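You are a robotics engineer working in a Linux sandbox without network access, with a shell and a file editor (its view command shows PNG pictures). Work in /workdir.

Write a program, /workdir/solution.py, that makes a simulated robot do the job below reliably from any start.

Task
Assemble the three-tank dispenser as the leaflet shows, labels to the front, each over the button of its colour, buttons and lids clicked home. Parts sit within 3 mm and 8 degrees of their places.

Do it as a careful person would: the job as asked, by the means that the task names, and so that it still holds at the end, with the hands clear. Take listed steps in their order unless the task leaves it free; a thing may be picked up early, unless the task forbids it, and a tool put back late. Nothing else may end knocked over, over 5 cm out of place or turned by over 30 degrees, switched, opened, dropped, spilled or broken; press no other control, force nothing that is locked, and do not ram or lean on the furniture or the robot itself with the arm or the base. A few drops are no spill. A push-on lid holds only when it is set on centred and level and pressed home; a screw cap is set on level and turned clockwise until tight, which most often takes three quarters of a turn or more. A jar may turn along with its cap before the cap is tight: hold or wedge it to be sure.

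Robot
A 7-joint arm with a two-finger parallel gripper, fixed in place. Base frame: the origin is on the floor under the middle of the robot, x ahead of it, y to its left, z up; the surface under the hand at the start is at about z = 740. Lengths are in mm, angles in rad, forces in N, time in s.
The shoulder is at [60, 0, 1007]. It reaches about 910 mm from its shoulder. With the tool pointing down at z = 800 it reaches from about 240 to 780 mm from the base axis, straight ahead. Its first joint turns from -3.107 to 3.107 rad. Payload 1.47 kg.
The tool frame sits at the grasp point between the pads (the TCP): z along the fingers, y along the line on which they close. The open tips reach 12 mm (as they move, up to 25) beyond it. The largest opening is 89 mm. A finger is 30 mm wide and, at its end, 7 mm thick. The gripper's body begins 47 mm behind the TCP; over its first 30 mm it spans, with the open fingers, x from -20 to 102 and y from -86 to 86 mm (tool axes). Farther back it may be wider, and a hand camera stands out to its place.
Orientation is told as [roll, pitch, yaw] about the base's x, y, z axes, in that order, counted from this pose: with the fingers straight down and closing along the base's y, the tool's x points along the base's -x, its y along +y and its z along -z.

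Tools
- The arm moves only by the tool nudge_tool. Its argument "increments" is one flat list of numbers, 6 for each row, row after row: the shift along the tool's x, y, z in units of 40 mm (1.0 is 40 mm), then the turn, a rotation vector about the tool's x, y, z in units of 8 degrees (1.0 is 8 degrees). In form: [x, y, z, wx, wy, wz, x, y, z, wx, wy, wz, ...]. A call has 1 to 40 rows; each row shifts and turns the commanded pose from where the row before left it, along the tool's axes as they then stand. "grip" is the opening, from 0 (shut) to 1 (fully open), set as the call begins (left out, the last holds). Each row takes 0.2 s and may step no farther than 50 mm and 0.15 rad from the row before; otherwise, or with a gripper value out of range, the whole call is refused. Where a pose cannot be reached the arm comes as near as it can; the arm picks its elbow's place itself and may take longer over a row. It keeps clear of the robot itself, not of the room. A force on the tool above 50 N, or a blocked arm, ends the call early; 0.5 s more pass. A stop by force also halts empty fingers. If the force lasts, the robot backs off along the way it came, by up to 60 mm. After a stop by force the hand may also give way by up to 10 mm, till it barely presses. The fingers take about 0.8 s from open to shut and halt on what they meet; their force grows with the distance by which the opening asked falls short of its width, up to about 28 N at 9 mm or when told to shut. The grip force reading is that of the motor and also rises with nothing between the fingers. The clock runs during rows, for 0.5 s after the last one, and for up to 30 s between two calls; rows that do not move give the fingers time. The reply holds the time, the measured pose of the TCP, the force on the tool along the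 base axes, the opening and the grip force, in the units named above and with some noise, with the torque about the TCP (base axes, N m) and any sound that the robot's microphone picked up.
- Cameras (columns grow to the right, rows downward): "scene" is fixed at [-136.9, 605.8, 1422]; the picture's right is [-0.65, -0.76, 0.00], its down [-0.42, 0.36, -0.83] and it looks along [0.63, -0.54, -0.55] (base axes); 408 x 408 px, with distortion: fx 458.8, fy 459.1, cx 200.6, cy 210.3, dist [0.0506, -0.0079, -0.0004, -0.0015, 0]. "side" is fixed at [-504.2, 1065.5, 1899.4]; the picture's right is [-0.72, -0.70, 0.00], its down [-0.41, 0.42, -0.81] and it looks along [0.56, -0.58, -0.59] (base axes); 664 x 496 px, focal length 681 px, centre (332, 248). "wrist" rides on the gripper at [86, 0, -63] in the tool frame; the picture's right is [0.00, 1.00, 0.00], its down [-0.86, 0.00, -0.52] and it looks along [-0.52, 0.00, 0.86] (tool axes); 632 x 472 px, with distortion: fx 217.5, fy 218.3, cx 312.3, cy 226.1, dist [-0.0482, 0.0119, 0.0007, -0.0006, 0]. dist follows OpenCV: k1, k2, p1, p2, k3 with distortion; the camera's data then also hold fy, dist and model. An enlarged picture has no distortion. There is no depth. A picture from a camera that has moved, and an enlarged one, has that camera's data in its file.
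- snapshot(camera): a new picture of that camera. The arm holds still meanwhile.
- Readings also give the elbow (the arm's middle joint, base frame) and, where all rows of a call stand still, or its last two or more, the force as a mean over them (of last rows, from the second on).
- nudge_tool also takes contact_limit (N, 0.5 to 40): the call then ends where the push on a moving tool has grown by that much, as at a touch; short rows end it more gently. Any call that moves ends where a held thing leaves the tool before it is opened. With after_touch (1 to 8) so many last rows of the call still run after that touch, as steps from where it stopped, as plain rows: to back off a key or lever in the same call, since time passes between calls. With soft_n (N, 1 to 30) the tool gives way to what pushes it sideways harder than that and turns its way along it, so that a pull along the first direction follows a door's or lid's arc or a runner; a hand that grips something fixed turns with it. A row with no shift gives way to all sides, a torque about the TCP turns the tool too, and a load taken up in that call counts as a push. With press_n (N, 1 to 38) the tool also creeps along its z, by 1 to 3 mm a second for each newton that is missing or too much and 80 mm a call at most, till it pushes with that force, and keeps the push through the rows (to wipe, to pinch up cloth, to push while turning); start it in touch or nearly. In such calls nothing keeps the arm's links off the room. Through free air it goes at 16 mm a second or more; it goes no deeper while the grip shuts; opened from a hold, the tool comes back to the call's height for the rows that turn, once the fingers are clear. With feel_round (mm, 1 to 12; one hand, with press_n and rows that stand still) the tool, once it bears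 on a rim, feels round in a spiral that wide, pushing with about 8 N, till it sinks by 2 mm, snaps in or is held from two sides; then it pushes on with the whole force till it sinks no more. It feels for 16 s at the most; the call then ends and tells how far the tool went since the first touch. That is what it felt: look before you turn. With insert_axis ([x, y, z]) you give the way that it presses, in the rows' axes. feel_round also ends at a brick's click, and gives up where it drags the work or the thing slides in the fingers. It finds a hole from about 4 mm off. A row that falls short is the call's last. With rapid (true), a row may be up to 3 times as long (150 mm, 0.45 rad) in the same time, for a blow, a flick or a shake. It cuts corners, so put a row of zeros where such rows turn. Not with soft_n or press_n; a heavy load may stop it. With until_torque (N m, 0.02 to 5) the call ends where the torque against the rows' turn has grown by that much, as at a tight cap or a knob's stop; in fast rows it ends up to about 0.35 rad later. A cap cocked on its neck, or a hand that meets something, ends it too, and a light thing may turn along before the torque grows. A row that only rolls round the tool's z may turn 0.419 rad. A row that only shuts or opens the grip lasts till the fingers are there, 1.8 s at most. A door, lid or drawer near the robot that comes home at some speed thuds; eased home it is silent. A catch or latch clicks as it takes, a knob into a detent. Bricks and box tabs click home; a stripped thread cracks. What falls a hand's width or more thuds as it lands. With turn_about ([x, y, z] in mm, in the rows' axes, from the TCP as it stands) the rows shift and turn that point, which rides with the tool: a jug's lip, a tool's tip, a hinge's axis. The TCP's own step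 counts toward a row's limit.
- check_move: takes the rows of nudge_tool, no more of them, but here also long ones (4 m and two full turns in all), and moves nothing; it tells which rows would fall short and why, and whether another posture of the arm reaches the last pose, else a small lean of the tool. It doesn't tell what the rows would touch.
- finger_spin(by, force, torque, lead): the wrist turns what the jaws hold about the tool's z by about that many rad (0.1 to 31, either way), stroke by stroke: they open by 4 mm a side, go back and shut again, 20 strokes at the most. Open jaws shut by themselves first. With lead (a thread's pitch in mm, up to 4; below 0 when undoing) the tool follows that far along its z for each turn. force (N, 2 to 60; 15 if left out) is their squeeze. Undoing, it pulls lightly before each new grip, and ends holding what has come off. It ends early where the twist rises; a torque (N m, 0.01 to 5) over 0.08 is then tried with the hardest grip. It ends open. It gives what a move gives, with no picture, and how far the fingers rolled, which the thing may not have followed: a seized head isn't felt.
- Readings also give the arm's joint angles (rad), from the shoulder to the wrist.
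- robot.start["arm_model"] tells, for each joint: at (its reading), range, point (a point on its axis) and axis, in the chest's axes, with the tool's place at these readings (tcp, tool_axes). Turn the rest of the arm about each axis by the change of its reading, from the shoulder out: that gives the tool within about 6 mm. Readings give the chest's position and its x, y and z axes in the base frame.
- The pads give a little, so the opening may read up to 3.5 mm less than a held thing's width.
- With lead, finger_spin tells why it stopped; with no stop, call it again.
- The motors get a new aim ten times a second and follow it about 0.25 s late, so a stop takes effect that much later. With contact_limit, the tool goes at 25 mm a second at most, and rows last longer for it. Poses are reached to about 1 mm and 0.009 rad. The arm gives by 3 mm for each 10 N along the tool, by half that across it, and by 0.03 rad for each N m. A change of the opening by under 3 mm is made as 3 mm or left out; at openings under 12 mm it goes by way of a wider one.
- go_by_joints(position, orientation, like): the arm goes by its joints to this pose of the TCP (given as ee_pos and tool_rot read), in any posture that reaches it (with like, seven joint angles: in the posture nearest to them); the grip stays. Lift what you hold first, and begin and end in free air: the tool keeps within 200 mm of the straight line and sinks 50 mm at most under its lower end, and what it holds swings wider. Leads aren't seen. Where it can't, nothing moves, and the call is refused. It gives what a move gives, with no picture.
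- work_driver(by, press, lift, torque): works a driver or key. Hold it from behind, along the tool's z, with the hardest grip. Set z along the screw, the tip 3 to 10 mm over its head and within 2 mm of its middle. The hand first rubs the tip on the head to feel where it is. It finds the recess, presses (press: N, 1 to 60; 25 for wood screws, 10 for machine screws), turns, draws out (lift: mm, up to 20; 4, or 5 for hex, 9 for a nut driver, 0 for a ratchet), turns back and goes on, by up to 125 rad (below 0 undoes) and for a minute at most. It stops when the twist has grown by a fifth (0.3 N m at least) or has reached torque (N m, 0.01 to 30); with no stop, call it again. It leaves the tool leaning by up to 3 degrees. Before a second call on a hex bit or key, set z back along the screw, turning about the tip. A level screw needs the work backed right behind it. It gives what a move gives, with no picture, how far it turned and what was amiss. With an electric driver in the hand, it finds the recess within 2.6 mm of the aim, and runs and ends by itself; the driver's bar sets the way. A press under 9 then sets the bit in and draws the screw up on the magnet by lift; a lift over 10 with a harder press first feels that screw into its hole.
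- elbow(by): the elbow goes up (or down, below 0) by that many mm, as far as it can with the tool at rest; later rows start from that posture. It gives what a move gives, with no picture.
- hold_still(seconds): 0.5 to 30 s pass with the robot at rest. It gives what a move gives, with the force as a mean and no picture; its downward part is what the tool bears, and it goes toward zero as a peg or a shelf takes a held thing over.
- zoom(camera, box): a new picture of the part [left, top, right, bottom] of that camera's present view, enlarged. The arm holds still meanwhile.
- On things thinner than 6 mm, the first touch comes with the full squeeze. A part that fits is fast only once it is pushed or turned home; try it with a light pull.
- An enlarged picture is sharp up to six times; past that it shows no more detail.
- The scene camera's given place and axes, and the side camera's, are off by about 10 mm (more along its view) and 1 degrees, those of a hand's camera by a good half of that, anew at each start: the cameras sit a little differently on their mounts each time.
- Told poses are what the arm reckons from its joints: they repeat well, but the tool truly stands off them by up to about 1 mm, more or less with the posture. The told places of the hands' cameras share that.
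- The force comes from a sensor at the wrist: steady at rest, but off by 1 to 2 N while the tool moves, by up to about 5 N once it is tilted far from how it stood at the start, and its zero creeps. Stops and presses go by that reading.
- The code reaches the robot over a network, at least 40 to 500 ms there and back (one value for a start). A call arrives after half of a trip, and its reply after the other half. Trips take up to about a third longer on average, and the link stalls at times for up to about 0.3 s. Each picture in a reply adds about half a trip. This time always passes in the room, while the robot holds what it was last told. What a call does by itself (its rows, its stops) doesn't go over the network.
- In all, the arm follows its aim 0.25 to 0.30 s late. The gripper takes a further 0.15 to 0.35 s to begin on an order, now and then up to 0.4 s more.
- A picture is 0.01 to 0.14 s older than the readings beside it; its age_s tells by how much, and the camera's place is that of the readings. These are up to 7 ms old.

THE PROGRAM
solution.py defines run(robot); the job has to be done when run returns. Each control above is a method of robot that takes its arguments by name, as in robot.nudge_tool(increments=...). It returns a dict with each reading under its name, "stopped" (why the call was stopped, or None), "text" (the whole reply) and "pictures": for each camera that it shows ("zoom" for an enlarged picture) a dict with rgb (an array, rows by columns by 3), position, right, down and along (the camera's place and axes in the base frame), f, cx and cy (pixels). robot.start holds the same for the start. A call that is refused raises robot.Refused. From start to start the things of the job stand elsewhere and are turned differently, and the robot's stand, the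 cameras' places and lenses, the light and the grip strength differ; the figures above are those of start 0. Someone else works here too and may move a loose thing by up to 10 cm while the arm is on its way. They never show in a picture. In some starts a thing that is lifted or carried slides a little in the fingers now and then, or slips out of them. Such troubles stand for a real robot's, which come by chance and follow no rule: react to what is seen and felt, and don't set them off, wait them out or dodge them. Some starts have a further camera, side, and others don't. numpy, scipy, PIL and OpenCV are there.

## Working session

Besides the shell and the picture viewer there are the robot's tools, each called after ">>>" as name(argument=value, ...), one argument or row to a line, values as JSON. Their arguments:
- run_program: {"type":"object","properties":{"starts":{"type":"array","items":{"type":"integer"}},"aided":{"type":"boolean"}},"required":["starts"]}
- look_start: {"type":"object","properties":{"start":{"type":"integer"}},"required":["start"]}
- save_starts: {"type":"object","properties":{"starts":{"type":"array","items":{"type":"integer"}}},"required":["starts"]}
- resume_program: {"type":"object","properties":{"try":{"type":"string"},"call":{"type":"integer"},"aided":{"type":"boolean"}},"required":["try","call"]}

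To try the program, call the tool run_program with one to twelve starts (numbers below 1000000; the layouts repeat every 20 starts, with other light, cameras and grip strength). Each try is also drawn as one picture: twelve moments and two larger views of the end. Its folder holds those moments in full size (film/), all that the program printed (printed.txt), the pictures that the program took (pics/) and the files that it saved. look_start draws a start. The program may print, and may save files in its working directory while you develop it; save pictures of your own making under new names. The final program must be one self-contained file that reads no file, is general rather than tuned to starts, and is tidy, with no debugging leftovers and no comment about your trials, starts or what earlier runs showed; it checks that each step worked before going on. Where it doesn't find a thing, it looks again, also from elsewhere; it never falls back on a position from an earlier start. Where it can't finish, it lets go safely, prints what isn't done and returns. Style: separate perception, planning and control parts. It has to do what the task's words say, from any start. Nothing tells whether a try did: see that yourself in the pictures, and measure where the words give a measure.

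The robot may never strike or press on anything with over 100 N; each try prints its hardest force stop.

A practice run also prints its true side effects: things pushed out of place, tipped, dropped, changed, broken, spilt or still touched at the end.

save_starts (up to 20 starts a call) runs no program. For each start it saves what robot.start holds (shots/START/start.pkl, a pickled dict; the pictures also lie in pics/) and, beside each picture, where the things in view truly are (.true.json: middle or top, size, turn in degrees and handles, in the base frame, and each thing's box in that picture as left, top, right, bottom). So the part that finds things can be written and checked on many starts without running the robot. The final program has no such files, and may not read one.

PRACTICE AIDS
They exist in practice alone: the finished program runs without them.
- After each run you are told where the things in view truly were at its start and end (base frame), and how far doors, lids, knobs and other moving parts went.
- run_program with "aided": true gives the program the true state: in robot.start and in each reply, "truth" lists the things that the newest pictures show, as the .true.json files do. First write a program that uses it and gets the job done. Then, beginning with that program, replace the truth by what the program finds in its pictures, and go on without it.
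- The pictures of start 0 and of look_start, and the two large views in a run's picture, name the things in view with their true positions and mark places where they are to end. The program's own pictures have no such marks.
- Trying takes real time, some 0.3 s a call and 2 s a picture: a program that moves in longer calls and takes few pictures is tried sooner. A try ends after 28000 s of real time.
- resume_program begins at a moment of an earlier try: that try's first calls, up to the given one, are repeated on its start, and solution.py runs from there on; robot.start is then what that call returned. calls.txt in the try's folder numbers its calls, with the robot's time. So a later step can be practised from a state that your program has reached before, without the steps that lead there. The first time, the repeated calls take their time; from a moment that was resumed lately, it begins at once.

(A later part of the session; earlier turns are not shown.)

```bash
cd /workdir; cat src/65_worker.py; sed -n 266,328p src/50_planning.py
```

```text
# ======================================================================================
# Control: getting about and looking round
# ======================================================================================

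class Worker:
    """Takes the hand through the room and keeps the scene up to date."""

    def __init__(self, robot):
        self.arm, self.kinematics = Arm(robot), Kinematics(robot.start)
        self.camera = Camera(self.arm)
        groups = [[self.camera.view(picture) if name == "wrist" else View(picture, Rig())]
                  for name, picture in robot.start["pictures"].items()]
        self.scene = Scene(find_table(groups, TABLE_HEIGHT))
        self.planner = Planner(self.kinematics, self.scene)
        self.held = None   # the thing in the fingers, with its pose in the tool's axes
        self.bay_hues = None
        self.stale = False   # whether things may lie otherwise than the scene has them
        self.lost = dict.fromkeys(SHAPES, 0)   # how many of each kind the last survey missed

    def points(self):
        """Points on the hand and on what it holds."""
        return hand_points(self.arm.gap, self.held and self.held.placed)

    def rise(self, height=FREE_AIR):
        """Lifts the hand straight up, over everything loose."""
        lift = self.scene.table.height + height - apply(self.arm.aim, self.points())[:, 2].min()
        if lift > 5:
            self.arm.move(shift(z=lift) @ self.arm.aim)

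    def glide(self, goal, then=()):
        """Goes to a pose, over or round whatever is in the way. Tells whether there was a way.

        The arm arrives in a posture from which it reaches the further poses as well.
        """
        arm = self.arm
        if self.planner.room_at(goal, arm.gap) < 0.5:
            LOG("  NOWAY no room", goal[:3, 3])
            return False
        load, sure = self.held and self.held.corners, not self.stale and not any(self.lost.values())
        for course in self.planner.courses(arm.aim, goal, arm.angles, self.points(), load, sure):
            if arm.reaches(course, then):
                arm.follow(course)
                return True
            LOG("  NOWAY", goal[:3, 3])
        return False

    def untangle(self):
        """Brings the arm back to its plain posture, at a place where that hardly moves the hand."""
        arm = self.arm
        postures = self.kinematics.plain_postures(heading(self.scene.table.axes), arm.angles)
        for posture in () if arm.wrist_flipped else postures:
            pose = self.kinematics.pose_at(posture)
            if self.planner.room_at(pose, arm.gap) >= 40 and self.glide(pose):
                with contextlib.suppress(NoWay):
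                    return arm.swing(pose, posture)
        return self.unwind()

    def unwind(self):
        """Brings the arm to its plain posture by the joints, from wherever it is."""
        arm, chance = self.arm, np.random.default_rng(0)
        for _ in range(4):
            with contextlib.suppress(NoWay):
                self.rise(FREE_AIR + 110)
            with contextlib.suppress(NoWay):
                way = self.planner.joint_way(arm.angles, self.points(), chance)
                for posture in way:
                    arm.swing(self.kinematics.pose_at(posture), posture)
                if way and not arm.wrist_flipped:
                    return

    def travel(self, goal, then=()):
        """Goes to a pose; an empty hand does so by way of the plain posture if that helps."""
        elbow_askew = abs(self.arm.angles[2]) > 1.0 and apart(self.arm.pose, goal) > 170
        if not self.held and (elbow_askew or self.arm.wrist_flipped):
            self.untangle()
        if self.glide(goal, then):
            return
        if not self.held and np.isfinite(self.kinematics.costs([goal])[0]):
            self.untangle()
            if self.glide(goal, then):
                return
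        raise NoWay("there is no clear way")

    def travel_with(self, goal, gap, then):
        """Takes the empty hand to a pose and an opening. On the way it has the narrower one."""
        self.rise()
        if gap < self.arm.gap:
            self.arm.grip(gap)
        self.travel(goal, then)
        if abs(self.arm.angles[0]) > 2.6:   # the shoulder has wound up on the way
            self.untangle()
            self.travel(goal, then)
        if gap > self.arm.gap + 1:
            self.arm.grip(gap)

    def visit(self, poses):
        """Goes to the first of these poses that can be reached."""
        for pose in poses:
            try:
                if self.planner.room_at(pose, self.arm.gap) > 12:
                    self.travel(pose)
                    return True
            except NoWay:
                continue
        return False

    def overhead(self, x, ys):
        """Pictures from above a row of places on the table, the nearer end first."""
        table, views = self.scene.table, []
        backward = apply(inverse(table.axes), self.arm.pose[:3, 3])[1] > ys.mean()
        for y in ys[::-1] if backward else ys:
            if self.visit(overhead_views(table, self.kinematics.shoulder, x, y)):
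                views += self.camera.halves()
        return views

    def front_row(self, attempt):
        table = self.scene.table
        inset, margin = ((140, 190), (60, 120), (220, 260))[attempt % 3]
        ys = np.linspace(table.low[1] + margin, table.high[1] - margin, 5)
        return self.overhead(table.low[0] + inset, ys)

    def back_row(self, attempt):
        table = self.scene.table
        middle = apply(inverse(table.axes), self.scene.housing[:3, 3])[1] + (0, -60, 60)[attempt % 3]
        return self.overhead(table.high[0] - 100, middle + np.array([-130, 30, 220]))

    def find_fixtures(self):
        """Finds the table's edges, the housing and the leaflet; gives the views that show them."""
        scene, views = self.scene, []
        for attempt in range(3):
            views += self.front_row(attempt)
            scene.table = find_table([views], scene.table.height)
            survey = Survey(views, scene.table)
            housing, leaflet = survey.find_housing(), survey.find_leaflet()
            if housing is not None and leaflet is not None:
                scene.housing = find_mount(survey.nearest(housing, 3), HOUSING, housing)
                scene.leaflet = scene.housing @ inverse(housing) @ leaflet
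                return views
        raise Trouble("the housing and the leaflet were not found")

    def calibrate(self, overhead):
        """Finds the camera's mount and the housing's pose, from several sides."""
        scene = self.scene
        views = Survey(overhead, scene.table).nearest(scene.housing, 3)
        corners = apply(scene.housing, corners_of(HOUSING))
        for y, *angles in ((0, 100, 5), (-30, -80, 5), (-40, 0, 5), (50, 0, -12)):
            views += self.look_from(scene.housing @ shift(-10, y, 80), corners, [angles], (290, 350, 420))
        fingers = [view.with_hand() for view in overhead[:12]]
        rough = find_mount(views, HOUSING, scene.housing)
        fit = fit_shape(views, HOUSING, rough, (5, 5, 3, 0, 0, 0.03), (3, 2, 2, 1.5, 1),
                        noise=ROUGH_NOISE, finger_views=fingers)
        if fit.match < 0.5:
            raise Trouble("the views of the housing don't agree")
        fit = fit_shape(views, HOUSING, fit.pose, (5, 5, 3, 0, 0, 0.01), (2, 1.5, 1, 1), finger_views=fingers)
        sunk = TABLE_HEIGHT - fit.pose[2, 3]   # within the pictures' error, the told height is the better one
        level = shift(z=sunk * (abs(sunk) < 3)) @ fit.pose
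        scene.housing = fit_shape(views, HOUSING, level, (5, 5, 0, 0, 0, 0.01), (1.5, 1, 1, 0.7, 0.7, 0.5),
                                  finger_views=fingers).pose
        scene.table = find_table([overhead], scene.housing[2, 3])

    def look_from(self, target, points, angles, distances):
        """Yields enlarged pictures of some points from each reachable yaw and tilt (degrees) about a pose."""
        for yaw, tilt in angles:
            if self.visit(viewpoint(target[:3, 3], far, heading(target) + deg(yaw), deg(tilt))
                          for far in distances):
                yield self.camera.close(points, 15)

    def ledges_for(self, kind):
        """The places above the table where a part can come to rest, each as its axes and half sizes."""
        scene, how = self.scene, HANDLING[kind]
        ledges = [(scene.housing @ shift(-35, 0, PLATE_TOP), (65, 150, 0)),
                  (scene.housing @ shift(z=SHELF_TOP), (22, 120, 0))]
        ledges += [(thing.pose @ shift(z=TRAY_FLOOR), (36, 88, 0))
                   for thing in scene.loose if thing.kind == "tray"]
        ledges += [(seat_of(kind, bay, scene.housing) @ shift(z=how.rim / 2), (12, 12, how.rim / 2 + 1))
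                   for bay in range(len(BAY_Y)) if (kind, bay) not in scene.fitted and how.way[2]]
        return ledges

    def search_ledges(self, views, missing):
        """Looks for parts that have fallen on the housing, at a seat or into the tray."""
        scene, housing = self.scene, self.scene.housing
        views = [*views, *self.look_from(housing @ shift(-25, 0, 60), apply(housing, corners_of(HOUSING)),
                                         ((-40, -10), (0, -20), (0, 20), (40, -10)), (300, 350, 420))]
        survey = Survey(views, scene.table)
        for kind in filter(missing.get, missing):
            found = survey.search_ledges(kind, missing[kind], self.ledges_for(kind), scene.everything())
            LOG("  on ledges", [(t.kind, t.tilt, t.pose[:3, 3].round().tolist(), round(float(t.match), 2)) for t in found])
            scene.loose += found
        return views

    def study_tank(self, tank, views, fallen):
        """Finds which end of a tank is up and where its label is, if need be from closer by."""
        scene, blockers = self.scene, self.scene.everything(but=tank)
        front = heading(scene.table.axes) - heading(tank.ground)
        yaws = sorted((45, -45, 135, -135), key=lambda yaw: abs(wrap(deg(yaw) - front)))
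        angles = [(yaw, -12) for yaw in yaws]
        closer = self.look_from(tank.ground @ shift(z=40), tank.corners, angles, (240, 300, 380))
        while True:
            tank = right_end_up(views, tank, blockers) if fallen else tank
            tank = tank if tank.tilt else read_label(views, tank, scene.wood, blockers)
            view = next(closer, None) if tank.hue is None and not tank.tilt else None
            if view is None:
                LOG("  tank", tank.tilt, tank.hue)
                return tank
            views = [*views, view]

    def missing(self):
        """How many parts of each kind are neither fitted nor known to lie about."""
        kinds = [thing.kind for thing in [*self.scene.loose, *self.scene.fitted.values()]]
        return {kind: (1 if kind == "tray" else len(BAY_Y)) - kinds.count(kind) for kind in SHAPES}

    def survey(self, views=()):
        """Finds the loose parts. While any is newly missing it looks again, from other places."""
        scene = self.scene
        for attempt in range(3):
            fallen = not views
            if not views:
                self.rise()
                views = self.front_row(attempt) + self.back_row(attempt)
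            survey = Survey(views, scene.table)
            scene.wood, leaflet, scene.loose = survey.wood, survey.find_leaflet(), []
            scene.leaflet = scene.leaflet if leaflet is None else leaflet
            scene.loose = survey.find_parts(self.missing(), scene.everything(), fallen)
            if fallen and any(self.missing().values()):
                views = self.search_ledges(views, self.missing())
            LOG("SURVEY", [(t.kind, t.tilt, *t.pose[:2, 3].round().tolist(), round(float(t.match), 2)) for t in scene.loose])
            if attempt == 2 or all(count <= self.lost[kind] for kind, count in self.missing().items()):
                break
            views = ()
        self.lost, self.stale = self.missing(), False
        for index, thing in enumerate(scene.loose):
            if thing.kind == "tank":
                scene.loose[index] = self.study_tank(thing, views, fallen)

    def read_leaflet(self, views):
        """Reads which colour belongs in which bay, if need be from closer by."""
        scene = self.scene
        plan = scene.leaflet @ SHEET_PLAN
        corners = apply(plan, [(0, y, z) for y in (-70, 70) for z in (-38, 38)])
        closer = self.look_from(plan, corners, ((0, -25), (25, -25), (-25, -25), (0, -10)), (260, 320, 400))
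        for some in itertools.chain([views], ([view] for view in closer)):
            self.bay_hues = read_leaflet(some, scene.leaflet, scene.wood, scene.everything()[1:])
            if self.bay_hues:
                return
        raise Trouble("the leaflet can't be read")

    def get_bearings(self):
        """Finds out all that has to be known before the first part is touched."""
        self.arm.grip(FULL_GAP)
        views = self.find_fixtures()
        views += self.back_row(0)
        self.calibrate(views)
        self.survey(views)
        self.read_leaflet(views)


        return [shift(*row[:3]) @ self.turned(row[3])
                for row in np.transpose([np.interp(moments, times, column) for column in rows.T])]


def underside(points, cell=8.0):
    """The numbers of the lowest point over each cell."""
    order = np.argsort(points[:, 2])
    return order[np.unique((points[order, :2] / cell).round(), axis=0, return_index=True)[1]]


def with_leeway(pose):
    """A pose, and the small turns about it that corrections may call for."""
    return [pose, pose @ turn(z=deg(3)), pose @ turn(z=deg(-3))]


def viewpoint(target, distance, yaw, tilt):
    """The hand's pose from which the camera looks at the target from this far."""
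    pose = hand_pose((0, 0, 0), yaw, tilt)
    return shift(*(target - apply(pose @ CAMERA_IN_TOOL, (0, 0, distance)))) @ pose


def overhead_views(table, shoulder, x, y):
    """Poses for looking straight down on a place of the table, the nearest first."""
    place = apply(table.axes, (x, y, 0))
    out = (place - shoulder) * (1, 1, 0)
    reach = np.linalg.norm(out)
    return [viewpoint(place + out * (radius / reach - 1), 455, heading(table.axes) + np.pi, deg(31))
            for radius in np.linspace(max(reach, 410), 520, 4)]


@dataclass(frozen=True)
class Handling:
    """How a kind of part is held and put in. Places are in the part's or the housing's axes."""
    width: float     # between the pads
    tips: float      # height of the lowest finger corner over the part's base
    middle: tuple    # x and z of the point at which the pads bear
    yaws: tuple      # the hand's possible turns about the part, in degrees
    seat: tuple      # x and z of the part's place in the housing
    entry: tuple     # x and z from the seat: two free stops on the way in
    rim: float       # how far before the seat a part that misses is stopped
    press: tuple     # the opening, and x and z of the finger tips, for pressing it home
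    across: tuple    # the width, and x and z of the pads, for taking it when it has fallen over
    clicks: bool = False
    push: float = 41.0     # the hardest push on it
    caught: float = 0.55   # how far before the seat it may be let go, as a part of rim

    @property
    def way(self):
        """The direction in which the part goes home at last."""
        return np.array([1.0, 0.0, 0.0]) if self.entry[-1][0] else -UP


ANY_YAW = tuple(range(-165, 181, 15))
HANDLING = {
    "tray": Handling(width=14, tips=3, middle=(-65, 13), yaws=(0, 180), seat=(-19.6, PLATE_TOP),
                     entry=((-100, 13), (-5, 12)), rim=7, press=(0, -90, 8), across=()),
    "button": Handling(width=26, tips=3, middle=(-7, 13), yaws=(0, 180), seat=(-46, 71),
                       entry=((-24, 0), (-17, 0)), rim=12, press=(0, -25, 4), across=(26, 0, 13),
                       clicks=True),
    "valve": Handling(width=12, tips=43, middle=(0, 51), yaws=ANY_YAW, seat=(0, 68),
                      entry=((0, 50), (0, 35)), rim=30, press=(0, 0, 60), across=(36, 0, 36)),
    "ring": Handling(width=32, tips=1, middle=(0, 4), yaws=ANY_YAW, seat=(0, 110),
                     entry=((0, 33), (0, 23)), rim=18, press=(17, 0, 8), across=(32, 0, 4),
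```

```bash
cd /workdir; cut -c1-170 runs/032_start42/calls.txt | sed -n 1,6p; ls runs/032_start42/pics | wc -l; ls runs/032_start42/pics | head -5; ls runs/032_start42/film
```

```text
1 1.0 s nudge_tool
2 1.1 s check_move
3 7.4 s nudge_tool
4 7.5 s zoom
5 7.6 s zoom
6 7.8 s check_move
444
000_scene.json
000_scene.png
000_side.json
000_side.png
000_wrist.json
00_0s.png
01_44s.png
02_105s.png
03_159s.png
04_223s.png
05_335s.png
06_466s.png
07_641s.png
08_884s.png
09_1032s.png
10_1206s.png
11_1407s.png
```

```bash
cd /workdir; ls runs/032_start42/pics | grep png | tr '\n' ' '; echo; cat runs/032_start42/pics/$(ls runs/032_start42/pics | grep json | sed -n 100p); cat tools/devlog.py | head -80
```

```text
000_scene.png 000_side.png 000_wrist.png 005_zoom.png 006_zoom.png 009_zoom.png 010_zoom.png 014_zoom.png 015_zoom.png 018_zoom.png 019_zoom.png 023_zoom.png 024_zoom.png 033_zoom.png 034_zoom.png 037_zoom.png 038_zoom.png 042_zoom.png 043_zoom.png 046_zoom.png 050_zoom.png 053_zoom.png 057_zoom.png 061_zoom.png 065_zoom.png 072_wrist.png 074_zoom.png 077_zoom.png 080_zoom.png 084_zoom.png 098_wrist.png 101_zoom.png 105_zoom.png 107_zoom.png 111_zoom.png 128_zoom.png 135_wrist.png 137_zoom.png 142_zoom.png 144_zoom.png 148_zoom.png 167_zoom.png 173_wrist.png 175_zoom.png 178_zoom.png 180_zoom.png 184_zoom.png 199_zoom.png 204_wrist.png 206_zoom.png 212_zoom.png 213_zoom.png 216_zoom.png 217_zoom.png 220_zoom.png 221_zoom.png 224_zoom.png 225_zoom.png 228_zoom.png 229_zoom.png 233_zoom.png 234_zoom.png 237_zoom.png 238_zoom.png 241_zoom.png 242_zoom.png 246_zoom.png 249_zoom.png 253_zoom.png 258_wrist.png 260_zoom.png 264_zoom.png 266_zoom.png 269_zoom.png 284_zoom.png 291_wrist.png 293_zoom.png 297_zoom.png 299_zoom.png 302_zoom.png 314_zoom.png 320_wrist.png 323_zoom.png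 327_zoom.png 329_zoom.png 332_zoom.png 355_zoom.png 361_wrist.png 363_zoom.png 366_zoom.png 368_zoom.png 371_zoom.png 384_zoom.png 394_wrist.png 396_zoom.png 399_zoom.png 401_zoom.png 404_zoom.png 424_zoom.png 430_wrist.png 432_zoom.png 435_zoom.png 438_zoom.png 441_zoom.png 459_zoom.png 462_zoom.png 465_zoom.png 470_zoom.png 471_zoom.png 474_zoom.png 475_zoom.png 478_zoom.png 479_zoom.png 482_zoom.png 483_zoom.png 486_zoom.png 487_zoom.png 495_zoom.png 496_zoom.png 499_zoom.png 500_zoom.png 503_zoom.png 504_zoom.png 507_zoom.png 510_zoom.png 513_zoom.png 518_zoom.png 521_zoom.png 522_zoom.png 528_zoom.png 529_zoom.png 532_zoom.png 533_zoom.png 537_zoom.png 538_zoom.png 541_zoom.png 542_zoom.png 545_zoom.png 546_zoom.png 549_zoom.png 550_zoom.png 553_zoom.png 554_zoom.png 558_zoom.png 561_zoom.png 564_zoom.png 568_zoom.png 571_zoom.png 572_zoom.png 579_zoom.png 580_zoom.png 583_zoom.png 584_zoom.png 587_zoom.png 588_zoom.png 591_zoom.png 592_zoom.png 595_zoom.png 596_zoom.png 599_zoom.png 600_zoom.png 603_zoom.png 604_zoom.png 607_zoom.png 610_zoom.png 614_zoom.png 619_wrist.png 621_zoom.png 624_zoom.png 626_zoom.png 629_zoom.png 651_zoom.png 664_wrist.png 666_zoom.png 669_zoom.png 671_zoom.png 674_zoom.png 679_zoom.png 694_zoom.png 700_wrist.png 702_zoom.png 705_zoom.png 707_zoom.png 710_zoom.png 728_zoom.png 733_zoom.png 753_zoom.png 785_zoom.png 796_zoom.png 797_zoom.png 800_zoom.png 801_zoom.png 804_zoom.png 805_zoom.png 808_zoom.png 809_zoom.png 812_zoom.png 813_zoom.png 823_zoom.png 824_zoom.png 827_zoom.png 828_zoom.png 831_zoom.png 832_zoom.png 836_zoom.png 839_zoom.png 842_zoom.png 846_zoom.png 850_zoom.png 853_zoom.png 856_zoom.png 869_wrist.png 871_zoom.png 874_zoom.png 876_zoom.png 879_zoom.png 893_zoom.png 896_zoom.png 899_zoom.png 902_zoom.png 905_zoom.png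 917_zoom.png 
{"position": [530.8, -169.3, 930.6], "right": [-0.8683, 0.4962, 0.003], "down": [0.3861, 0.6718, 0.6322], "along": [0.3117, 0.55, -0.7748], "f": 217.5, "cx": 312.3, "cy": 226.1, "fy": 218.3, "dist": [-0.0482, 0.0119, 0.0007, -0.0006, 0], "model": "radial", "age_s": 0.029}

# ---- development only ----
import pickle as _pickle, time as _time
np.set_printoptions(precision=2, suppress=True, linewidth=200)
_LOG = open("log.txt", "w")
def LOG(*a):
    print(*a, file=_LOG, flush=True)
_PLAIN = ('stopped','text','t','ee_pos','tool_rot','force','moment','finger_gap','grip_force','joint angles','elbow',"joints allow a turn about the tool's z of",'chest position','chest axes','truth','pictures','mean force')
_JOB = []; DROPS = None
class Spy:
    def __init__(s, robot):
        s.r = robot; s.start = robot.start; s.Refused = robot.Refused; s.n = 0; s.drops = 0; s.truth = {}; s.note(robot.start)
    def note(s, o):
        if 'truth' in o: s.seen = o['truth']
    def near(s, o):
        if not o.get('truth') or 'tool' not in vars(s): return ''
        t = min([t for t in o['truth'] if 'centre' in t], key=lambda t: np.linalg.norm(np.array(t['centre']) - s.tool[:3, 3]))
        return f"T {t['name']} {t['centre']} rel {apply(inverse(s.tool), t['centre']).round(1).tolist()} yaw {t['yaw']} tilt {t['tilt']}"
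    def nudge_tool(s, **k):
        rows = len(k['increments']) // 6
        job = _JOB[0] if _JOB else None
        if DROPS and job and job.held and set(k) == {'increments'} and rows >= 6 and s.drops < DROPS[1]:
            if 'rng' not in vars(s): s.rng = np.random.default_rng(int(abs(sum(s.start['ee_pos'])) * 10) + DROPS[2])
            if s.rng.random() < DROPS[0].get(job.held.kind, 0):
                n = int(s.rng.integers(2, rows + 1)); s.drops += 1; call = s.__getattr__('nudge_tool')
                LOG('INJECT drop', job.held.kind, n, 'of', rows)
                o = call(increments=k['increments'][:6 * n])
                if not o['stopped']:
                    call(increments=[0.0] * 18, grip=min((o['finger_gap'] + 22) / 88.8, 1)); call(increments=[0.0] * 6, grip=0.0)
                    o = call(increments=[0.0] * 6); o['stopped'] = 'injected: the held thing left the tool'
                return o
        return s.__getattr__('nudge_tool')(**k)
    def __getattr__(s, name):
        def call(**k):
            s.n += 1
            show = {a: (np.round(np.reshape(b, (-1, 6)).sum(0) * [40, 40, 40, 8, 8, 8], 1).tolist() + [len(b) // 6] if a == 'increments' else np.round(b, 2).tolist() if not isinstance(b, str) else b) for a, b in k.items()}
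            try:
                o = getattr(s.r, name)(**k)
            except s.r.Refused as e:
                LOG(f'#{s.n} REFUSED', name, show, e); s.n -= 1; raise
            s.note(o)
            if name in ('snapshot', 'zoom'):
                LOG(f'#{s.n}', name, show.get('box', ''), s.near(o), list(o) if s.n < 6 else '')
                p = list(o['pictures'].values())[0]
                _pickle.dump({'pictures': {'p': {**p, 'rgb': cv2.imencode('.png', p['rgb'])[1]}}, 'truth': o.get('truth'), 'gap': getattr(s, 'gap', 88.8), 'tool': getattr(s, 'tool', None)}, open(f'p{s.n:04d}.pkl', 'wb'))
            elif 'ee_pos' in o:
                s.gap = o['finger_gap']; s.tool = shift(*o['ee_pos']); s.tool[:3, :3] = Rotation.from_euler('xyz', o['tool_rot']).as_matrix(); s.tool = s.tool @ FINGERS_DOWN
                LOG(f'#{s.n}', name[:5], *[f'{a[:5]}={b}' for a, b in show.items()], '->', o['t'], o['ee_pos'], np.round(np.degrees(o['tool_rot']), 1).tolist(), 'F', o.get('mean force', o['force']), 'M', o['moment'], 'gap', o['finger_gap'], o['grip_force'],
                    *(['J', np.round(o['joint angles'], 2).tolist()]), (o['stopped'] or '')[:70], *[f'{a}:{o[a]}' for a in o if a not in _PLAIN and not a.startswith('stopped')])
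            return o
        return call
def SHOW(p): return untwist(p) * [1, 1, 1, 57.3, 57.3, 57.3]
def LOG_CAL(job):
    _JOB[:] = [job]
    _pickle.dump(((job.camera.rig.place, job.camera.rig.mount), job.scene.housing, job.scene.leaflet, job.bay_hues), open("cal.pkl", "wb"))
    LOG("CAL", SHOW(job.camera.rig.mount), job.camera.rig.place[:3, 3], job.scene.housing[:3, 3], np.degrees(heading(job.scene.housing)), np.degrees(job.bay_hues or 0))
def LOG_STATE(job):
    s = job.scene; T = lambda t: t and (t.kind, t.pose, t.hue, t.tilt)
    _pickle.dump(dict(rig=(job.camera.rig.place, job.camera.rig.mount, job.camera.rig._readings), table=(s.table.axes, s.table.low, s.table.high), housing=s.housing, leaflet=s.leaflet, wood=s.wood,
        loose=[T(t) for t in s.loose], fitted={k: T(t) for k, t in s.fitted.items()}, held=T(job.held), hues=job.bay_hues, done=job.done, angles=job.arm.angles, aim=job.arm.aim, gap=job.arm.gap,
        start={k: v for k, v in job.arm.robot.start.items() if k not in ("pictures", "truth")}), open(f"state{job.arm.robot.n:04d}.pkl", "wb"))
_run = run
def run(robot):
    import traceback
    t0 = _time.time()
    try: _run(Spy(robot))
    except Exception:
        LOG("CRASH", traceback.format_exc()); print("CRASH", traceback.format_exc()[-300:])
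    LOG("END real", round(_time.time() - t0), "cpu", round(_time.process_time()))
```

```bash
cd /workdir; cat src/20_shapes.py; cat src/40_scene.py
```

```text
# ======================================================================================
# Shapes of the hand, the housing and the parts
# ======================================================================================

FULL_GAP = 88.8


def finger_reach(gap):
    """How far the finger tips stand beyond the TCP at this opening."""
    return float(np.sqrt(55.0 ** 2 - (gap / 2 - 9) ** 2) - 30.0)


def mirrored(rows):
    return [(x * a, y * b, z) for x, y, z in rows for a in (-1, 1) for b in (-1, 1)]


HAND_BODY = [
    Piece(mirrored([(19, 42, -47), (22, 51, -58), (36, 26, -148), (16, 48, -140), (30, 30, -95)])),
    lathe([(40, -148), (50, -260), (50, -315)], sides=12),
    box((-9, 9), (-55, 55), (-174, -156)),
    box((-57, -30), (-17, 17), (-126, -84)),
    Piece([(x, y, z) for x, z in ((77, -84), (100, -68), (112, -86), (88, -103)) for y in (-24, 24)]),
    Piece([(x, y, z) for x, z in ((34, -133), (34, -119), (80, -88), (86, -99)) for y in (-8, 8)])]

# The tips and pads of the fully open fingers, as the camera sees them.
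FINGER_TIPS = [box((-x, x), (side * inner, side * outer), (-25, tip))
               for x, inner, outer, tip in ((15, 46.4, 52.45, 10.9), (14, 44.15, 46.4, 10.0))
               for side in (-1, 1)]


@functools.lru_cache(maxsize=None)
def _fingers(gap):
    tip, half = finger_reach(gap), gap / 2
    swing = np.arccos((half - 9) / 55.0) - deg(31.5)
    knuckle = (35 + 55 * np.cos(swing), -93 + 55 * np.sin(swing))
    pad = [(15, 0, 0), (15, 5, 0), (8, 7, 0), (8, 14, 14), (15, 0, 38), (15, 7, 38), (8, 18, 42)]
    link = [(15, half + 2, tip - 38), (9, half + 19, tip - 42), (15, 14, -55), (7, *knuckle),
            (7, knuckle[0] - 3, knuckle[1] - 9), (7, 48, -98)]
    pieces = []
    for side in (-1, 1):
        pieces += [Piece([(a * x, side * (half + y), tip - z) for x, y, z in pad for a in (-1, 1)]),
                   Piece([(a * x, side * y, z) for x, y, z in link for a in (-1, 1)])]
    return pieces


def hand_shape(gap):
    """The fingers, the gripper, its camera and the wrist, in the tool's axes."""
    return _fingers(round(min(max(gap, 0), FULL_GAP))) + HAND_BODY


# The housing's axes: on the table under the middle hole, x to the back, y to the left.
BAY_Y = (80.0, 0.0, -80.0)
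PLATE_TOP, SHELF_TOP, WALL_TOP = 5.0, 98.0, 148.0
COLLAR_FRONT, COLLAR_Z, WALL_FRONT = -36.0, 84.0, 26.5


def _housing():
    pieces = [box((-84.6, 45.4), (-140, 140), (0, PLATE_TOP)),
              box((-21.8, WALL_FRONT), (-122, 122), (70, SHELF_TOP)),
              box((-21.8, WALL_FRONT), (-122, 122), (SHELF_TOP, SHELF_TOP)),
              box((WALL_FRONT, 36), (-122, 122), (PLATE_TOP, WALL_TOP), 1.0)]
    for side in (-1, 1):
        pieces += [box((-21.8, WALL_FRONT), (side * 112.3, side * 122), (PLATE_TOP, 70)),
                   box((-49.2, WALL_FRONT), (side * 101.3, side * 112), (PLATE_TOP, 12), 0.8)]
    for y in BAY_Y:
        pieces += [lathe([(12.3, SHELF_TOP)], (0, y, 0)),
                   lathe([(12.5, COLLAR_FRONT), (12.5, -21.8)], (0, y, COLLAR_Z), 0),
                   lathe([(12.5, COLLAR_FRONT)], (0, y, COLLAR_Z), 0),
                   lathe([(8.7, COLLAR_FRONT)], (0, y, COLLAR_Z), 0)]
    return pieces


HOUSING = _housing()
WORKING_ROOM = [box((-200, 0), (-115, 115), (0, 150))]   # before the housing; nothing is set down there

# The leaflet's axes: the middle of the sheet's lower edge, x to the back. It leans on a foot.
SHEET_WIDTH, SHEET_LENGTH = 423.0, 302.5
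SHEET = shift(z=4.0) @ turn(y=deg(14.3))
SHEET_PLAN = SHEET @ shift(0, -136, 47.5)   # its picture of the dispenser from above
SHEET_CORNERS = apply(SHEET, [(0, side * SHEET_WIDTH / 2, z) for side in (-1, 1) for z in (0, SHEET_LENGTH)])
LEAFLET = [Piece(SHEET_CORNERS),
           Piece([*SHEET_CORNERS, *SHEET_CORNERS + (8, 0, 0),
                  *box((0, 108), (-SHEET_WIDTH / 2, SHEET_WIDTH / 2), (0, 5)).points], drawn=False)]

LABEL = box((-25.1, -25.1), (-20.2, 20.2), (29.5, 62.3))

# A part's axes: under its middle as it stands in the dispenser, x to the back.
SHAPES = {
    "tray": [slab(45, 100, 9, (4.3, 16), foot=4.3), box((-75, -43.5), (-7, 7), (0, 24), 2.8),
             slab(42.3, 97.3, 6.3, (16,))],
    "button": [box((-10, 10), (-13, 13), (0, 26), 4.0),
               lathe([(7, 10), (7, 20.5), (5.5, 22)], (0, 0, 13), 0)],
    "valve": [lathe([(10.3, 0), (12, 1.7), (12, 30)]), lathe([(18, 29.8), (18, 41.1), (17.3, 41.8)]),
              lathe([(6, 41.8), (6, 58.6), (4.6, 60)]), lathe([(4.6, 60)])],
    "ring": [lathe([(16, 0), (16, 8)]), lathe([(16, 8)]), lathe([(7.2, 8)])],
    "tank": [slab(25, 25, 4.6, (2.5, 90), foot=2.5), slab(25, 25, 4.6, (90,)), LABEL],
    "lid": [box((-21.2, 21.2), (-21.2, 21.2), (0, 7)), box((-25.5, 25.5), (-25.5, 25.5), (6.8, 10.9), 1.2),
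            lathe([(7.9, 10.9), (9, 21.7), (8.1, 25)]), lathe([(8.1, 25)])]}

TRAY_FLOOR = 2.7
TANK_HOLE = [lathe([(6.5, 0)])]
TANK_RIM = [slab(25, 25, 4.6, (90,)), slab(22.75, 22.75, 2.35, (90,))]

# The tray with the room that there is in it.
OPEN_TRAY = [box((-45, 45), (-100, 100), (0, TRAY_FLOOR)), SHAPES["tray"][1],
             *(box((side * 42.3, side * 45), (-100, 100), (0, 16)) for side in (-1, 1)),
             *(box((-45, 45), (side * 97.3, side * 100), (0, 16)) for side in (-1, 1))]

# The tilts about its y axis at which a part can rest (0: as it stands in the dispenser), each with
# the turn about the vertical that leaves its shape as it is (0: any turn). Both are in degrees.
RESTS = {"tray": {0: 360}, "button": {0: 360, -90: 90}, "valve": {0: 0, 78: 360}, "ring": {0: 0, 90: 180},
         "tank": {0: 90, 90: 360, 180: 90}, "lid": {0: 90, 141: 360, 180: 90}}


@functools.lru_cache(maxsize=None)
def resting(kind, tilt):
    """A part's pose at this tilt, in level axes on the surface under its middle."""
    if not tilt:
        return np.eye(4)
    pose = turn(y=deg(tilt))
    xs = apply(pose, corners_of(SHAPES[kind]))[:, 0]
    low = min(apply(pose, piece.points)[:, 2].min() - piece.radius for piece in SHAPES[kind])
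    return shift(-(xs.min() + xs.max()) / 2, 0, -low) @ pose

# ======================================================================================
# Perception: the table, the housing, the leaflet and the loose parts
# ======================================================================================

# For each kind, the larger ones first, the height at which its section is looked for.
SECTION_AT = {"tray": 6.0, "tank": 8.0, "lid": 8.0, "valve": 36.0, "button": 13.0, "ring": 4.0}


@dataclass
class Table:
    """The top's axes (x to the back, the origin under the robot) and its edges in them."""
    axes: np.ndarray
    low: np.ndarray
    high: np.ndarray

    @property
    def height(self):
        return self.axes[2, 3]

    def inside(self, points):
        """How far points lie within the edges."""
        flat = apply(inverse(self.axes), points)[..., :2]
        return np.minimum(flat - self.low, self.high - flat).min(-1)

    def grid(self, cell, height=0.0):
        """The middles of square cells over the top, in the base frame."""
        xs, ys = (np.arange(a, b, cell) for a, b in zip(self.low, self.high))
        return apply(self.axes, np.stack(np.meshgrid(xs, ys, [height], indexing="ij"), -1)[:, :, 0])


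def wood_tone(views, table):
    """The tones of the warmest colour that covers much of this area."""
    tones = []
    for view in views:
        pixels = view.project(table.grid(12.0))
        tones.append(sample(view.tones, pixels)[view.sees(pixels)])
    tones = np.concatenate(tones)
    counts, edges = np.histogram(tones[:, 1], 150, (-1, 2))
    counts = ndimage.gaussian_filter1d(counts.astype(float), 2.0)
    peaks = (counts == ndimage.maximum_filter1d(counts, 9)) & (counts > 0.006 * len(tones))
    warmest = edges[np.flatnonzero(peaks)[-1]] + 0.01
    return np.median(tones[np.abs(tones[:, 1] - warmest) < 0.06], 0)


def cover_of(tones, wood):
    """How sure it is (0 to 1) that tones belong to something other than wood, lit or in shade."""
    light, warm, green = np.moveaxis(tones - wood, -1, 0)
    warm = warm - 0.15 * light.clip(-0.8, 0)
    odd = np.maximum.reduce([-warm / 0.16, warm / 0.3, np.abs(green) / 0.08, -light / 1.3])
    return (2 * odd - 1.5).clip(0, 1).astype(np.float32)


def cover_map(view, wood):
    return cv2.morphologyEx(cover_of(view.tones, wood), cv2.MORPH_CLOSE, np.ones((5, 5)))


def colour(tones, wood):
    """How far tones lie from grey and from wood, and their hues."""
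    warm, green = tones[..., 1] - wood[1] + 0.45, tones[..., 2] - wood[2] + 0.03
    return np.hypot(green, 0.4 * (warm - warm.clip(-0.2, 0.55))), np.arctan2(green, 0.6 * warm)


def main_hue(strength, hue):
    return float(np.angle((strength ** 3 * np.exp(1j * hue)).sum()))


def tones_on(views, points, blockers):
    """What the views show at those of the points that they have in sight."""
    tones = [np.zeros((0, 3))]
    for view in views:
        pixels = view.project(points)
        tones.append(sample(view.tones, pixels)[view.sees(pixels) & ~hidden(view, points, blockers)])
    return np.concatenate(tones)


def inner_points(shape):
    return np.concatenate([piece.points + part * (piece.points.mean(0) - piece.points)
                           for piece in shape if piece.solid for part in (0.2, 0.35, 0.5)])


def find_table(groups, height):
    """The rectangle round the largest patch of wood; each group of views is from one camera."""
    area = Table(shift(z=height), np.array([-500.0, -1100.0]), np.array([1100.0, 1100.0]))
    cells = area.grid(4.0)
    seen = np.zeros(cells.shape[:2], np.uint8)
    for views in groups:
        wood = wood_tone(views, Table(area.axes, np.array([200.0, -500.0]), np.array([750.0, 500.0])))
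        for view in views:
            pixels = view.project(cells)
            seen |= view.sees(pixels) & (sample(cover_map(view, wood), pixels) < 0.3)
    patches, _ = ndimage.label(ndimage.binary_opening(seen, iterations=4))
    sizes = np.bincount(patches.ravel())[1:]
    points = cells[np.isin(patches, 1 + np.flatnonzero(sizes > 0.2 * sizes.max()))][:, :2]
    middle = points.mean(0)
    yaws = np.arctan2(middle[1], middle[0]) + deg(np.arange(-45, 45, 0.25))
    spans = np.ptp(points[ConvexHull(points).vertices] @ [np.cos(yaws), np.sin(yaws)], axis=0)
    axes = shift(z=height) @ turn(z=yaws[np.argmin(spans)])
    flat = points @ axes[:2, :2]
    return Table(axes, flat.min(0) - 3, flat.max(0) + 3)


class Survey:
    """Pictures from above, merged into maps of what stands on the table."""

    CELL = 2.0

    def __init__(self, views, table):
        self.views, self.table = views, table
        self.wood = wood_tone(views, table)
        self.covers = [cover_map(view, self.wood) for view in views]
        self.cells = table.grid(self.CELL)
        self._layers = {}

    def layer(self, height):
        """How sure it is that each cell is filled at this height: no view sees wood through it."""
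        if height not in self._layers:
            filled = np.ones(self.cells.shape[:2], np.float32)
            for view, cover in zip(self.views, self.covers):
                pixels = view.project(self.cells + height * UP)
                filled = np.minimum(filled, np.where(view.sees(pixels), sample(cover, pixels), 1))
            self._layers[height] = filled
        return self._layers[height]

    def nearest(self, pose, count, blockers=()):
        """The views that have a place in sight from nearest by."""
        point = pose[None, :3, 3] + 8 * UP
        views = [view for view in self.views
                 if view.sees(view.project(point))[0] and not hidden(view, point, blockers)[0]]
        return sorted(views, key=lambda view: apart(view.camera, pose))[:count]

    def mean_over(self, image, inside, yaw, size):
        """For each cell, the image's mean over a region (told by a test) that is placed there."""
        steps = np.arange(-(size // self.CELL), size // self.CELL + 1) * self.CELL
        kernel = inside(np.stack(np.meshgrid(steps, steps, [0.0], indexing="ij"), -1)[:, :, 0]
                        @ turn(z=yaw)[:3, :3]).astype(np.float32)
        return cv2.filter2D(image, -1, kernel / kernel.sum(), borderType=cv2.BORDER_CONSTANT)

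    def peaks(self, scores, yaws, count, least, spacing):
        """The poses with the best scores, one score map for each yaw."""
        best, which = np.max(scores, 0), np.argmax(scores, 0)
        found = []
        while len(found) < count and best.max() > least:
            cell = np.unravel_index(best.argmax(), best.shape)
            yaw = heading(self.table.axes) + yaws[which[cell]]
            found.append((shift(*self.cells[cell]) @ turn(z=yaw), float(best[cell])))
            best[np.linalg.norm(self.cells - self.cells[cell], axis=2) < spacing] = -1
        return found

    def find_fixture(self, shape, xs, ys):
        """Fits a large shape where its footprint is filled, with wood before and beside it."""
        def within(grow):
            return lambda p: ((p[..., 0] > xs[0] - grow) & (p[..., 0] < xs[1])
                              & (p[..., 1] > ys[0] - grow) & (p[..., 1] < ys[1] + grow))
        floor, yaws = self.layer(2.0), deg(np.arange(-24, 25, 3))
        size = np.hypot(max(np.abs(xs)), max(np.abs(ys))) + 25
        scores = [self.mean_over(floor, within(0), yaw, size) * 2
                  - self.mean_over(floor, lambda p: within(14)(p) & ~within(2)(p), yaw, size) - 1
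                  for yaw in yaws]
        for pose, _ in self.peaks(scores, yaws, 5, 0.2, 30):
            views = self.nearest(pose, 4)
            if not views:
                continue
            pose = search_shape(views, shape, pose, (16, 16, 24), 4.0, deg([-3, -1, 1, 3]))
            fit = fit_shape(views, shape, pose, (8, 8, 8, 0, 0, 0.05), (4, 3, 3, 2, 2), noise=ROUGH_NOISE)
            if fit.match > 0.5:
                return fit.pose
        return None

    def find_housing(self):
        return self.find_fixture(HOUSING, (-84.6, 45.4), (-140, 140))

    def find_leaflet(self):
        return self.find_fixture(LEAFLET, (0, 60), (-SHEET_WIDTH / 2, SHEET_WIDTH / 2))

    def footprint(self, placed, height, grow=0.0):
        """Marks the cells that placed shapes fill at this height."""
        mask = np.zeros(self.cells.shape[:2], bool)
        for shape, pose in placed:
            reach = max(np.linalg.norm(piece.points, axis=1).max() for piece in shape) + grow + 5
            near = np.linalg.norm(self.cells - pose[:3, 3], axis=2) < reach
            mask[near] |= depth_in(shape, apply(inverse(pose), self.cells[near] + height * UP)) < grow
        return mask

    def guesses(self, kind, tilt, known):
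        """Parts at the places where what fills the table looks most like their section."""
        shape, back = SHAPES[kind], inverse(resting(kind, tilt))
        height = apply(resting(kind, tilt), corners_of(shape))[:, 2].max() / 2 if tilt else SECTION_AT[kind]
        layer = self.layer(height) * ~self.footprint(known, 2.0, 2.0) * ~self.footprint(known, height, 2.0)
        yaws = deg(np.arange(0, RESTS[kind][tilt] or 1, 5 if kind == "tray" else 15))
        size = np.linalg.norm(apply(resting(kind, tilt), corners_of(shape))[:, :2], axis=1).max() + 16

        def within(low, high):
            middle, half = (low + high) / 2, (high - low) / 2
            return lambda p: np.abs(depth_in(shape, apply(back, p + height * UP)) - middle) < half
        scores = [self.mean_over(layer, within(-14, -0.5), yaw, size)
                  - 0.6 * self.mean_over(layer, within(3, 9), yaw, size) for yaw in yaws]
        return [lying(kind, ground, tilt) for ground, _ in self.peaks(scores, yaws, 12, 0.35, 24)]

    def find_parts(self, wanted, fixed, fallen):
        """Finds up to the wanted number of each kind on the table, the larger kinds first."""
        things = []
        for kind in filter(wanted.get, SECTION_AT):
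            known, found = fixed + [thing.placed for thing in things], []
            for tilt in RESTS[kind] if fallen else [0]:
                period = RESTS[kind][tilt]
                yaws = turns(kind, 4 if kind == "tray" else period / 2 if period <= 90 else 21)
                if period == 360 and kind != "tray":
                    yaws = np.r_[yaws, yaws + np.pi]
                for guess in self.guesses(kind, tilt, known):
                    views = self.nearest(guess.ground, 4, known)
                    found.append(examine(views, guess, self.wood, known, (6, 6, 0), yaws))
            if fallen and kind == "tray":
                found += self.propped_trays(known)
            things += self.best_of(found, wanted[kind], known)
        return things

    def propped_trays(self, known):
        """A tray that has fallen may rest on smaller things, a little raised and tilted."""
        found = []
        for guess, spin in itertools.product(self.guesses("tray", 0, known)[:4], (0, np.pi)):
            views, raised = self.nearest(guess.ground, 4, known), guess.pose @ shift(z=9) @ turn(z=spin)
            found.append(examine(views, guess.at(raised), self.wood, known, (12, 12, 9), turns("tray", 6),
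                                 on_ledge=True))
        return [replace(tray, match=tray.match - 0.05) for tray in found if tray]

    def search_ledges(self, kind, count, ledges, known):
        """Finds parts by their edges alone, in some boxes (each as its axes and half sizes)."""
        masked, found = functools.lru_cache(maxsize=None)(lambda view: view.without(known)), []
        for axes, spans in ledges:
            tiles = np.ceil(np.array(spans[:2]) / 22).astype(int)
            halves = spans[:2] / tiles
            for cell, tilt in itertools.product(np.ndindex(*tiles), RESTS[kind]):
                ground = axes @ shift(*(2 * np.array(cell) + 1 - tiles) * halves)
                views = [masked(view) for view in self.nearest(ground @ shift(z=12), 4)]
                yaws = turns(kind, RESTS[kind][tilt] / 2, 1.7)
                found.append(examine(views, lying(kind, ground, tilt), self.wood, known,
                                     (*halves + 2, spans[2]), yaws, on_ledge=True))
        return self.best_of([thing for thing in found if thing and thing.match > 0.55], count, known)

    def best_of(self, found, count, known):
        """The things that fit best, of those that are not in each other or in anything known."""
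        taken = []
        for thing in sorted(filter(None, found), key=lambda thing: 0.05 * bool(thing.tilt) - thing.match):
            inner = apply(thing.pose, inner_points(SHAPES[thing.kind]))
            others = known + [(SHAPES[other.kind], other.pose) for other in taken]
            overlap = max(np.mean(depth_in(shape, apply(inverse(pose), inner)) < 0) for shape, pose in others)
            if len(taken) < count and self.table.inside(inner.mean(0)) > 3 and overlap < 0.04:
                taken.append(thing)
        return taken


@dataclass(eq=False)
class Thing:
    """A part: its pose, its colour if that matters, the tilt at which it rests and how well it was seen."""
    kind: str
    pose: np.ndarray
    hue: float = None
    tilt: int = 0
    match: float = 0.0

    @property
    def placed(self):
        return OPEN_TRAY if self.kind == "tray" else SHAPES[self.kind], self.pose

    @property
    def corners(self):
        return apply(self.pose, corners_of(SHAPES[self.kind]))

    @property
    def ground(self):
        """Axes on the surface under it."""
        return self.pose @ inverse(resting(self.kind, self.tilt))

    def at(self, pose):
        return replace(self, pose=pose)


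def lying(kind, ground, tilt):
    return Thing(kind, ground @ resting(kind, tilt), tilt=tilt)


def turns(kind, swing, coarse=1.0):
    """The turns to try on a part, up to a swing in degrees either way."""
    count = int(np.ceil(swing / coarse / (2 if kind == "tray" else 7)))
    return deg(np.linspace(-swing, swing, 2 * count + 1))


def examine(views, guess, wood, blockers, spans, yaws, on_ledge=False):
    """The part that the views show near a guessed one, or None. On a ledge it need not lie level."""
    if not views:
        return None
    shape = [piece for piece in SHAPES[guess.kind] if piece is not LABEL]
    guess = guess.at(search_shape(views, shape, guess.pose, spans, 3.0 if on_ledge else 2.0, yaws,
                                  () if on_ledge else blockers, guess.ground))
    freedom = (4, 4, 4 * on_ledge, 0.15 * on_ledge, 0.15 * on_ledge, 0.15 * (len(yaws) > 1))
    widths = (3, 3, 2, 2, 1.5, 1, 1, 0.7) if on_ledge else (2, 1.5, 1, 1, 0.7)
    fit = fit_shape(views, shape, guess.pose, freedom, widths, blockers, guess.ground)
    fitted = replace(guess, pose=fit.pose, match=fit.match * min(fit.points / 30, 1))
    return recognise(views, fitted, wood, blockers)


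def tones_of(views, thing, blockers):
    """What the views show of a part's body."""
    body = SHAPES[thing.kind][:1] if thing.kind == "button" else SHAPES[thing.kind]
    return tones_on(views, apply(thing.pose, inner_points(body)), blockers)


def in_sight(view, thing, blockers):
    """Tells whether a view would show enough of a part to judge whether it is there."""
    return (len(tones_of([view], thing, blockers)) >= 16
            and len(outline(view, SHAPES[thing.kind], thing.pose, blockers)[0]) >= 40)


def recognise(views, thing, wood, blockers):
    """Gives back a fitted thing if its edges and its colour bear it out; else None."""
    kind, tones = thing.kind, tones_of(views, thing, blockers)
    if len(tones) < 10:
        return None
    strength, hue = colour(tones, wood)
    light = np.percentile(tones[:, 0], 25 if kind == "ring" else 50) - wood[0]
    thing.notes = (round(float(thing.match), 2), round(float(cover_of(tones, wood).mean()), 2), round(float(light), 2), round(float(np.median(strength)), 2))
    DEBUG.append(thing)
    edges_fit = thing.match >= (0.35 if kind == "tank" else 0.55 if thing.tilt else 0.45)
    colour_fits = (np.median(strength) > 0.13) == (kind == "button")
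    shade_fits = light <= -0.3 if kind == "ring" else light >= -1.0
    if not (edges_fit and colour_fits and shade_fits) or cover_of(tones, wood).mean() < 0.7:
        return None
    return replace(thing, hue=main_hue(strength, hue)) if kind == "button" else thing


DEBUG = []

def find_in_fingers(view, held, blockers):
    """The pose of a held part, which may have slid and, if it hangs to one side, tipped; or None."""
    shape, before, pads = SHAPES[held.kind], view.tool @ held.pose, view.tool @ shift(z=15)
    lever = np.linalg.norm((apply(before, middle_of(shape)) - pads[:3, 3])[:2])
    swing = 24 if lever > 18 else 6
    tips = deg(np.arange(-swing, swing + 1, 3))
    slid = search_shape([view], shape, shift(z=-9) @ before, (13, 13, 0), 1.0, tips, blockers,
                        shift(z=-9) @ pads @ turn(x=np.pi / 2))
    freedom = (1.5, 0.4, 1.5, 0.005, 0.04, 0.04 if held.kind == "lid" else 0.004)
    fit, other = (fit_shape([view], shape, guess, freedom, FINE, blockers, pads, noise=0.0)
                  for guess in (before, slid))
    LOG("  hold", round(fit.match, 2), fit.points, SHOW(inverse(before) @ fit.pose), "| slid", round(other.match, 2), other.points, SHOW(inverse(before) @ other.pose), "SLID" * bool(other.match > fit.match + 0.07))
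    least, better = {"button": (0.82, 0.07), "tank": (0.48, 0.1)}.get(held.kind, (0.55, 0.07))
    fit = other if other.match > fit.match + better else fit
    return fit.pose if fit.points >= 28 and fit.match > least else None


def hole_shown(views, tank, blockers):
    """How well the views that face a tank's base aslant show the hole in it; middling if none does."""
    shown = []
    for view in views:
        eye = apply(inverse(tank.pose), view.camera[:3, 3])
        points, normals, _ = outline(view, TANK_HOLE, tank.pose, blockers, 2.0)
        if 0.35 < -eye[2] / np.linalg.norm(eye) < 0.97 and len(points) > 8:
            shown.append(match_edges(view, points, normals, 0.8 * view.f / np.linalg.norm(eye))[1].mean())
    LOG("  hole", tank.tilt, np.round(shown, 2).tolist())
    return np.median(shown or [0.25])


def right_end_up(views, tank, blockers):
    """A tank's outline hardly tells its ends apart, but the hole in its base does."""
    ground = tank.ground @ turn(z=np.pi * (tank.tilt == 90))
    other = replace(lying("tank", ground, 180 - tank.tilt), match=tank.match)
    return max(tank, other, key=lambda thing: hole_shown(views, thing, blockers) + 0.1 * (thing.tilt == 0))


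def read_label(views, tank, wood, blockers):
    """The tank with its label to the front and with that label's hue.

    If the views show no label, it has no hue, and the side that they show worst is its front.
    """
    grid = np.array([(-25.0, y, z) for y in np.linspace(-17, 17, 9) for z in (32, 35, 38, 54, 57, 60)])
    sides = [tank.pose @ turn(z=quarter * np.pi / 2) for quarter in range(4)]
    best, read, shown = 0.08, None, np.zeros(4)
    for view, (side, pose) in itertools.product(views, enumerate(sides)):
        eye = apply(inverse(pose), view.camera[:3, 3]) - grid.mean(0)
        facing = -eye[0] / np.linalg.norm(eye)
        strength, hue = colour(tones_on([view], apply(pose, grid), blockers), wood)
        shown[side] = max(shown[side], facing * len(strength))
        share = (strength > 0.11).sum() / len(grid)
        if share > 0.5 and share * facing > best:
            best, read = share * facing, replace(tank, pose=pose, hue=main_hue(strength, hue))
    return read or replace(tank, pose=sides[shown.argmin()], hue=None)


def read_leaflet(views, leaflet, wood, blockers):
    """The hues of the three bays, left to right, from the leaflet's view from above; or None."""
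    ys, zs = np.arange(70, -70, -0.7), np.arange(-37, 38, 0.7)
    middle = leaflet @ SHEET_PLAN
    points = apply(middle, np.stack(np.meshgrid([-1.0], ys, zs, indexing="ij"), -1).reshape(-1, 3))
    tones = np.tile(wood, (len(points), 1))

    def sharpness(view):
        return -(inverse(middle) @ view.camera)[0, 3] / apart(middle, view.camera) ** 2
    for view in sorted(views, key=sharpness):
        pixels = view.project(points)
        clear = view.sees(pixels) & ~hidden(view, points, blockers)
        tones[clear] = sample(view.tones, pixels)[clear]
    strength, hue = colour(tones.reshape(len(ys), len(zs), 3), wood)
    patches, count = ndimage.label(ndimage.binary_opening(strength > 0.12, iterations=3))
    if count != len(BAY_Y):
        return None
    return [main_hue(strength[patches == k], hue[patches == k]) for k in range(1, count + 1)]


@dataclass
class Scene:
    """What is known of the room."""
    table: Table
    housing: np.ndarray = None
    leaflet: np.ndarray = None
    wood: np.ndarray = None
    loose: list = field(default_factory=list)
    fitted: dict = field(default_factory=dict)   # by kind and bay

    def built(self, but=None):
        """The housing and the parts in it, as placed shapes."""
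        return [(HOUSING, self.housing)] + [thing.placed for key, thing in self.fitted.items() if key != but]

    def fixtures(self):
        """What the hand has to keep off. Whatever lies behind or beside the table counts as wall."""
        right, (back, left) = self.table.low[1], self.table.high
        room = [box(xs, ys, (-50, 1500)) for xs, ys in (
            ((back + 3, back + 500), (right - 500, left + 500)),
            ((-500, back + 3), (right - 500, right - 10)), ((-500, back + 3), (left + 60, left + 500)))]
        if self.leaflet is None:
            return [(room, self.table.axes), self.layer(SHEET_LENGTH + 5)]
        return [(room, self.table.axes), (LEAFLET, self.leaflet), *self.built()]

    def layer(self, height):
        """A block that covers the table up to this height."""
        return [box(*zip(self.table.low, self.table.high), (-50, height))], self.table.axes

    def everything(self, but=None):
        return [(LEAFLET, self.leaflet), *self.built(),
                *(thing.placed for thing in self.loose if thing is not but)]

    def changed(self, view, around, radius=200.0):
        """Tells whether a view shows bare wood where a loose thing near a point should be."""
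        for thing in self.loose:
            tones = tones_on([view], apply(thing.pose, inner_points(SHAPES[thing.kind])), ())
            if (np.linalg.norm(thing.pose[:3, 3] - around) < radius and len(tones) > 20
                    and cover_of(tones, self.wood).mean() < 0.5):
                LOG("  gone", thing.kind, thing.pose[:3, 3], cover_of(tones, self.wood).mean())
                return True
        return False
```

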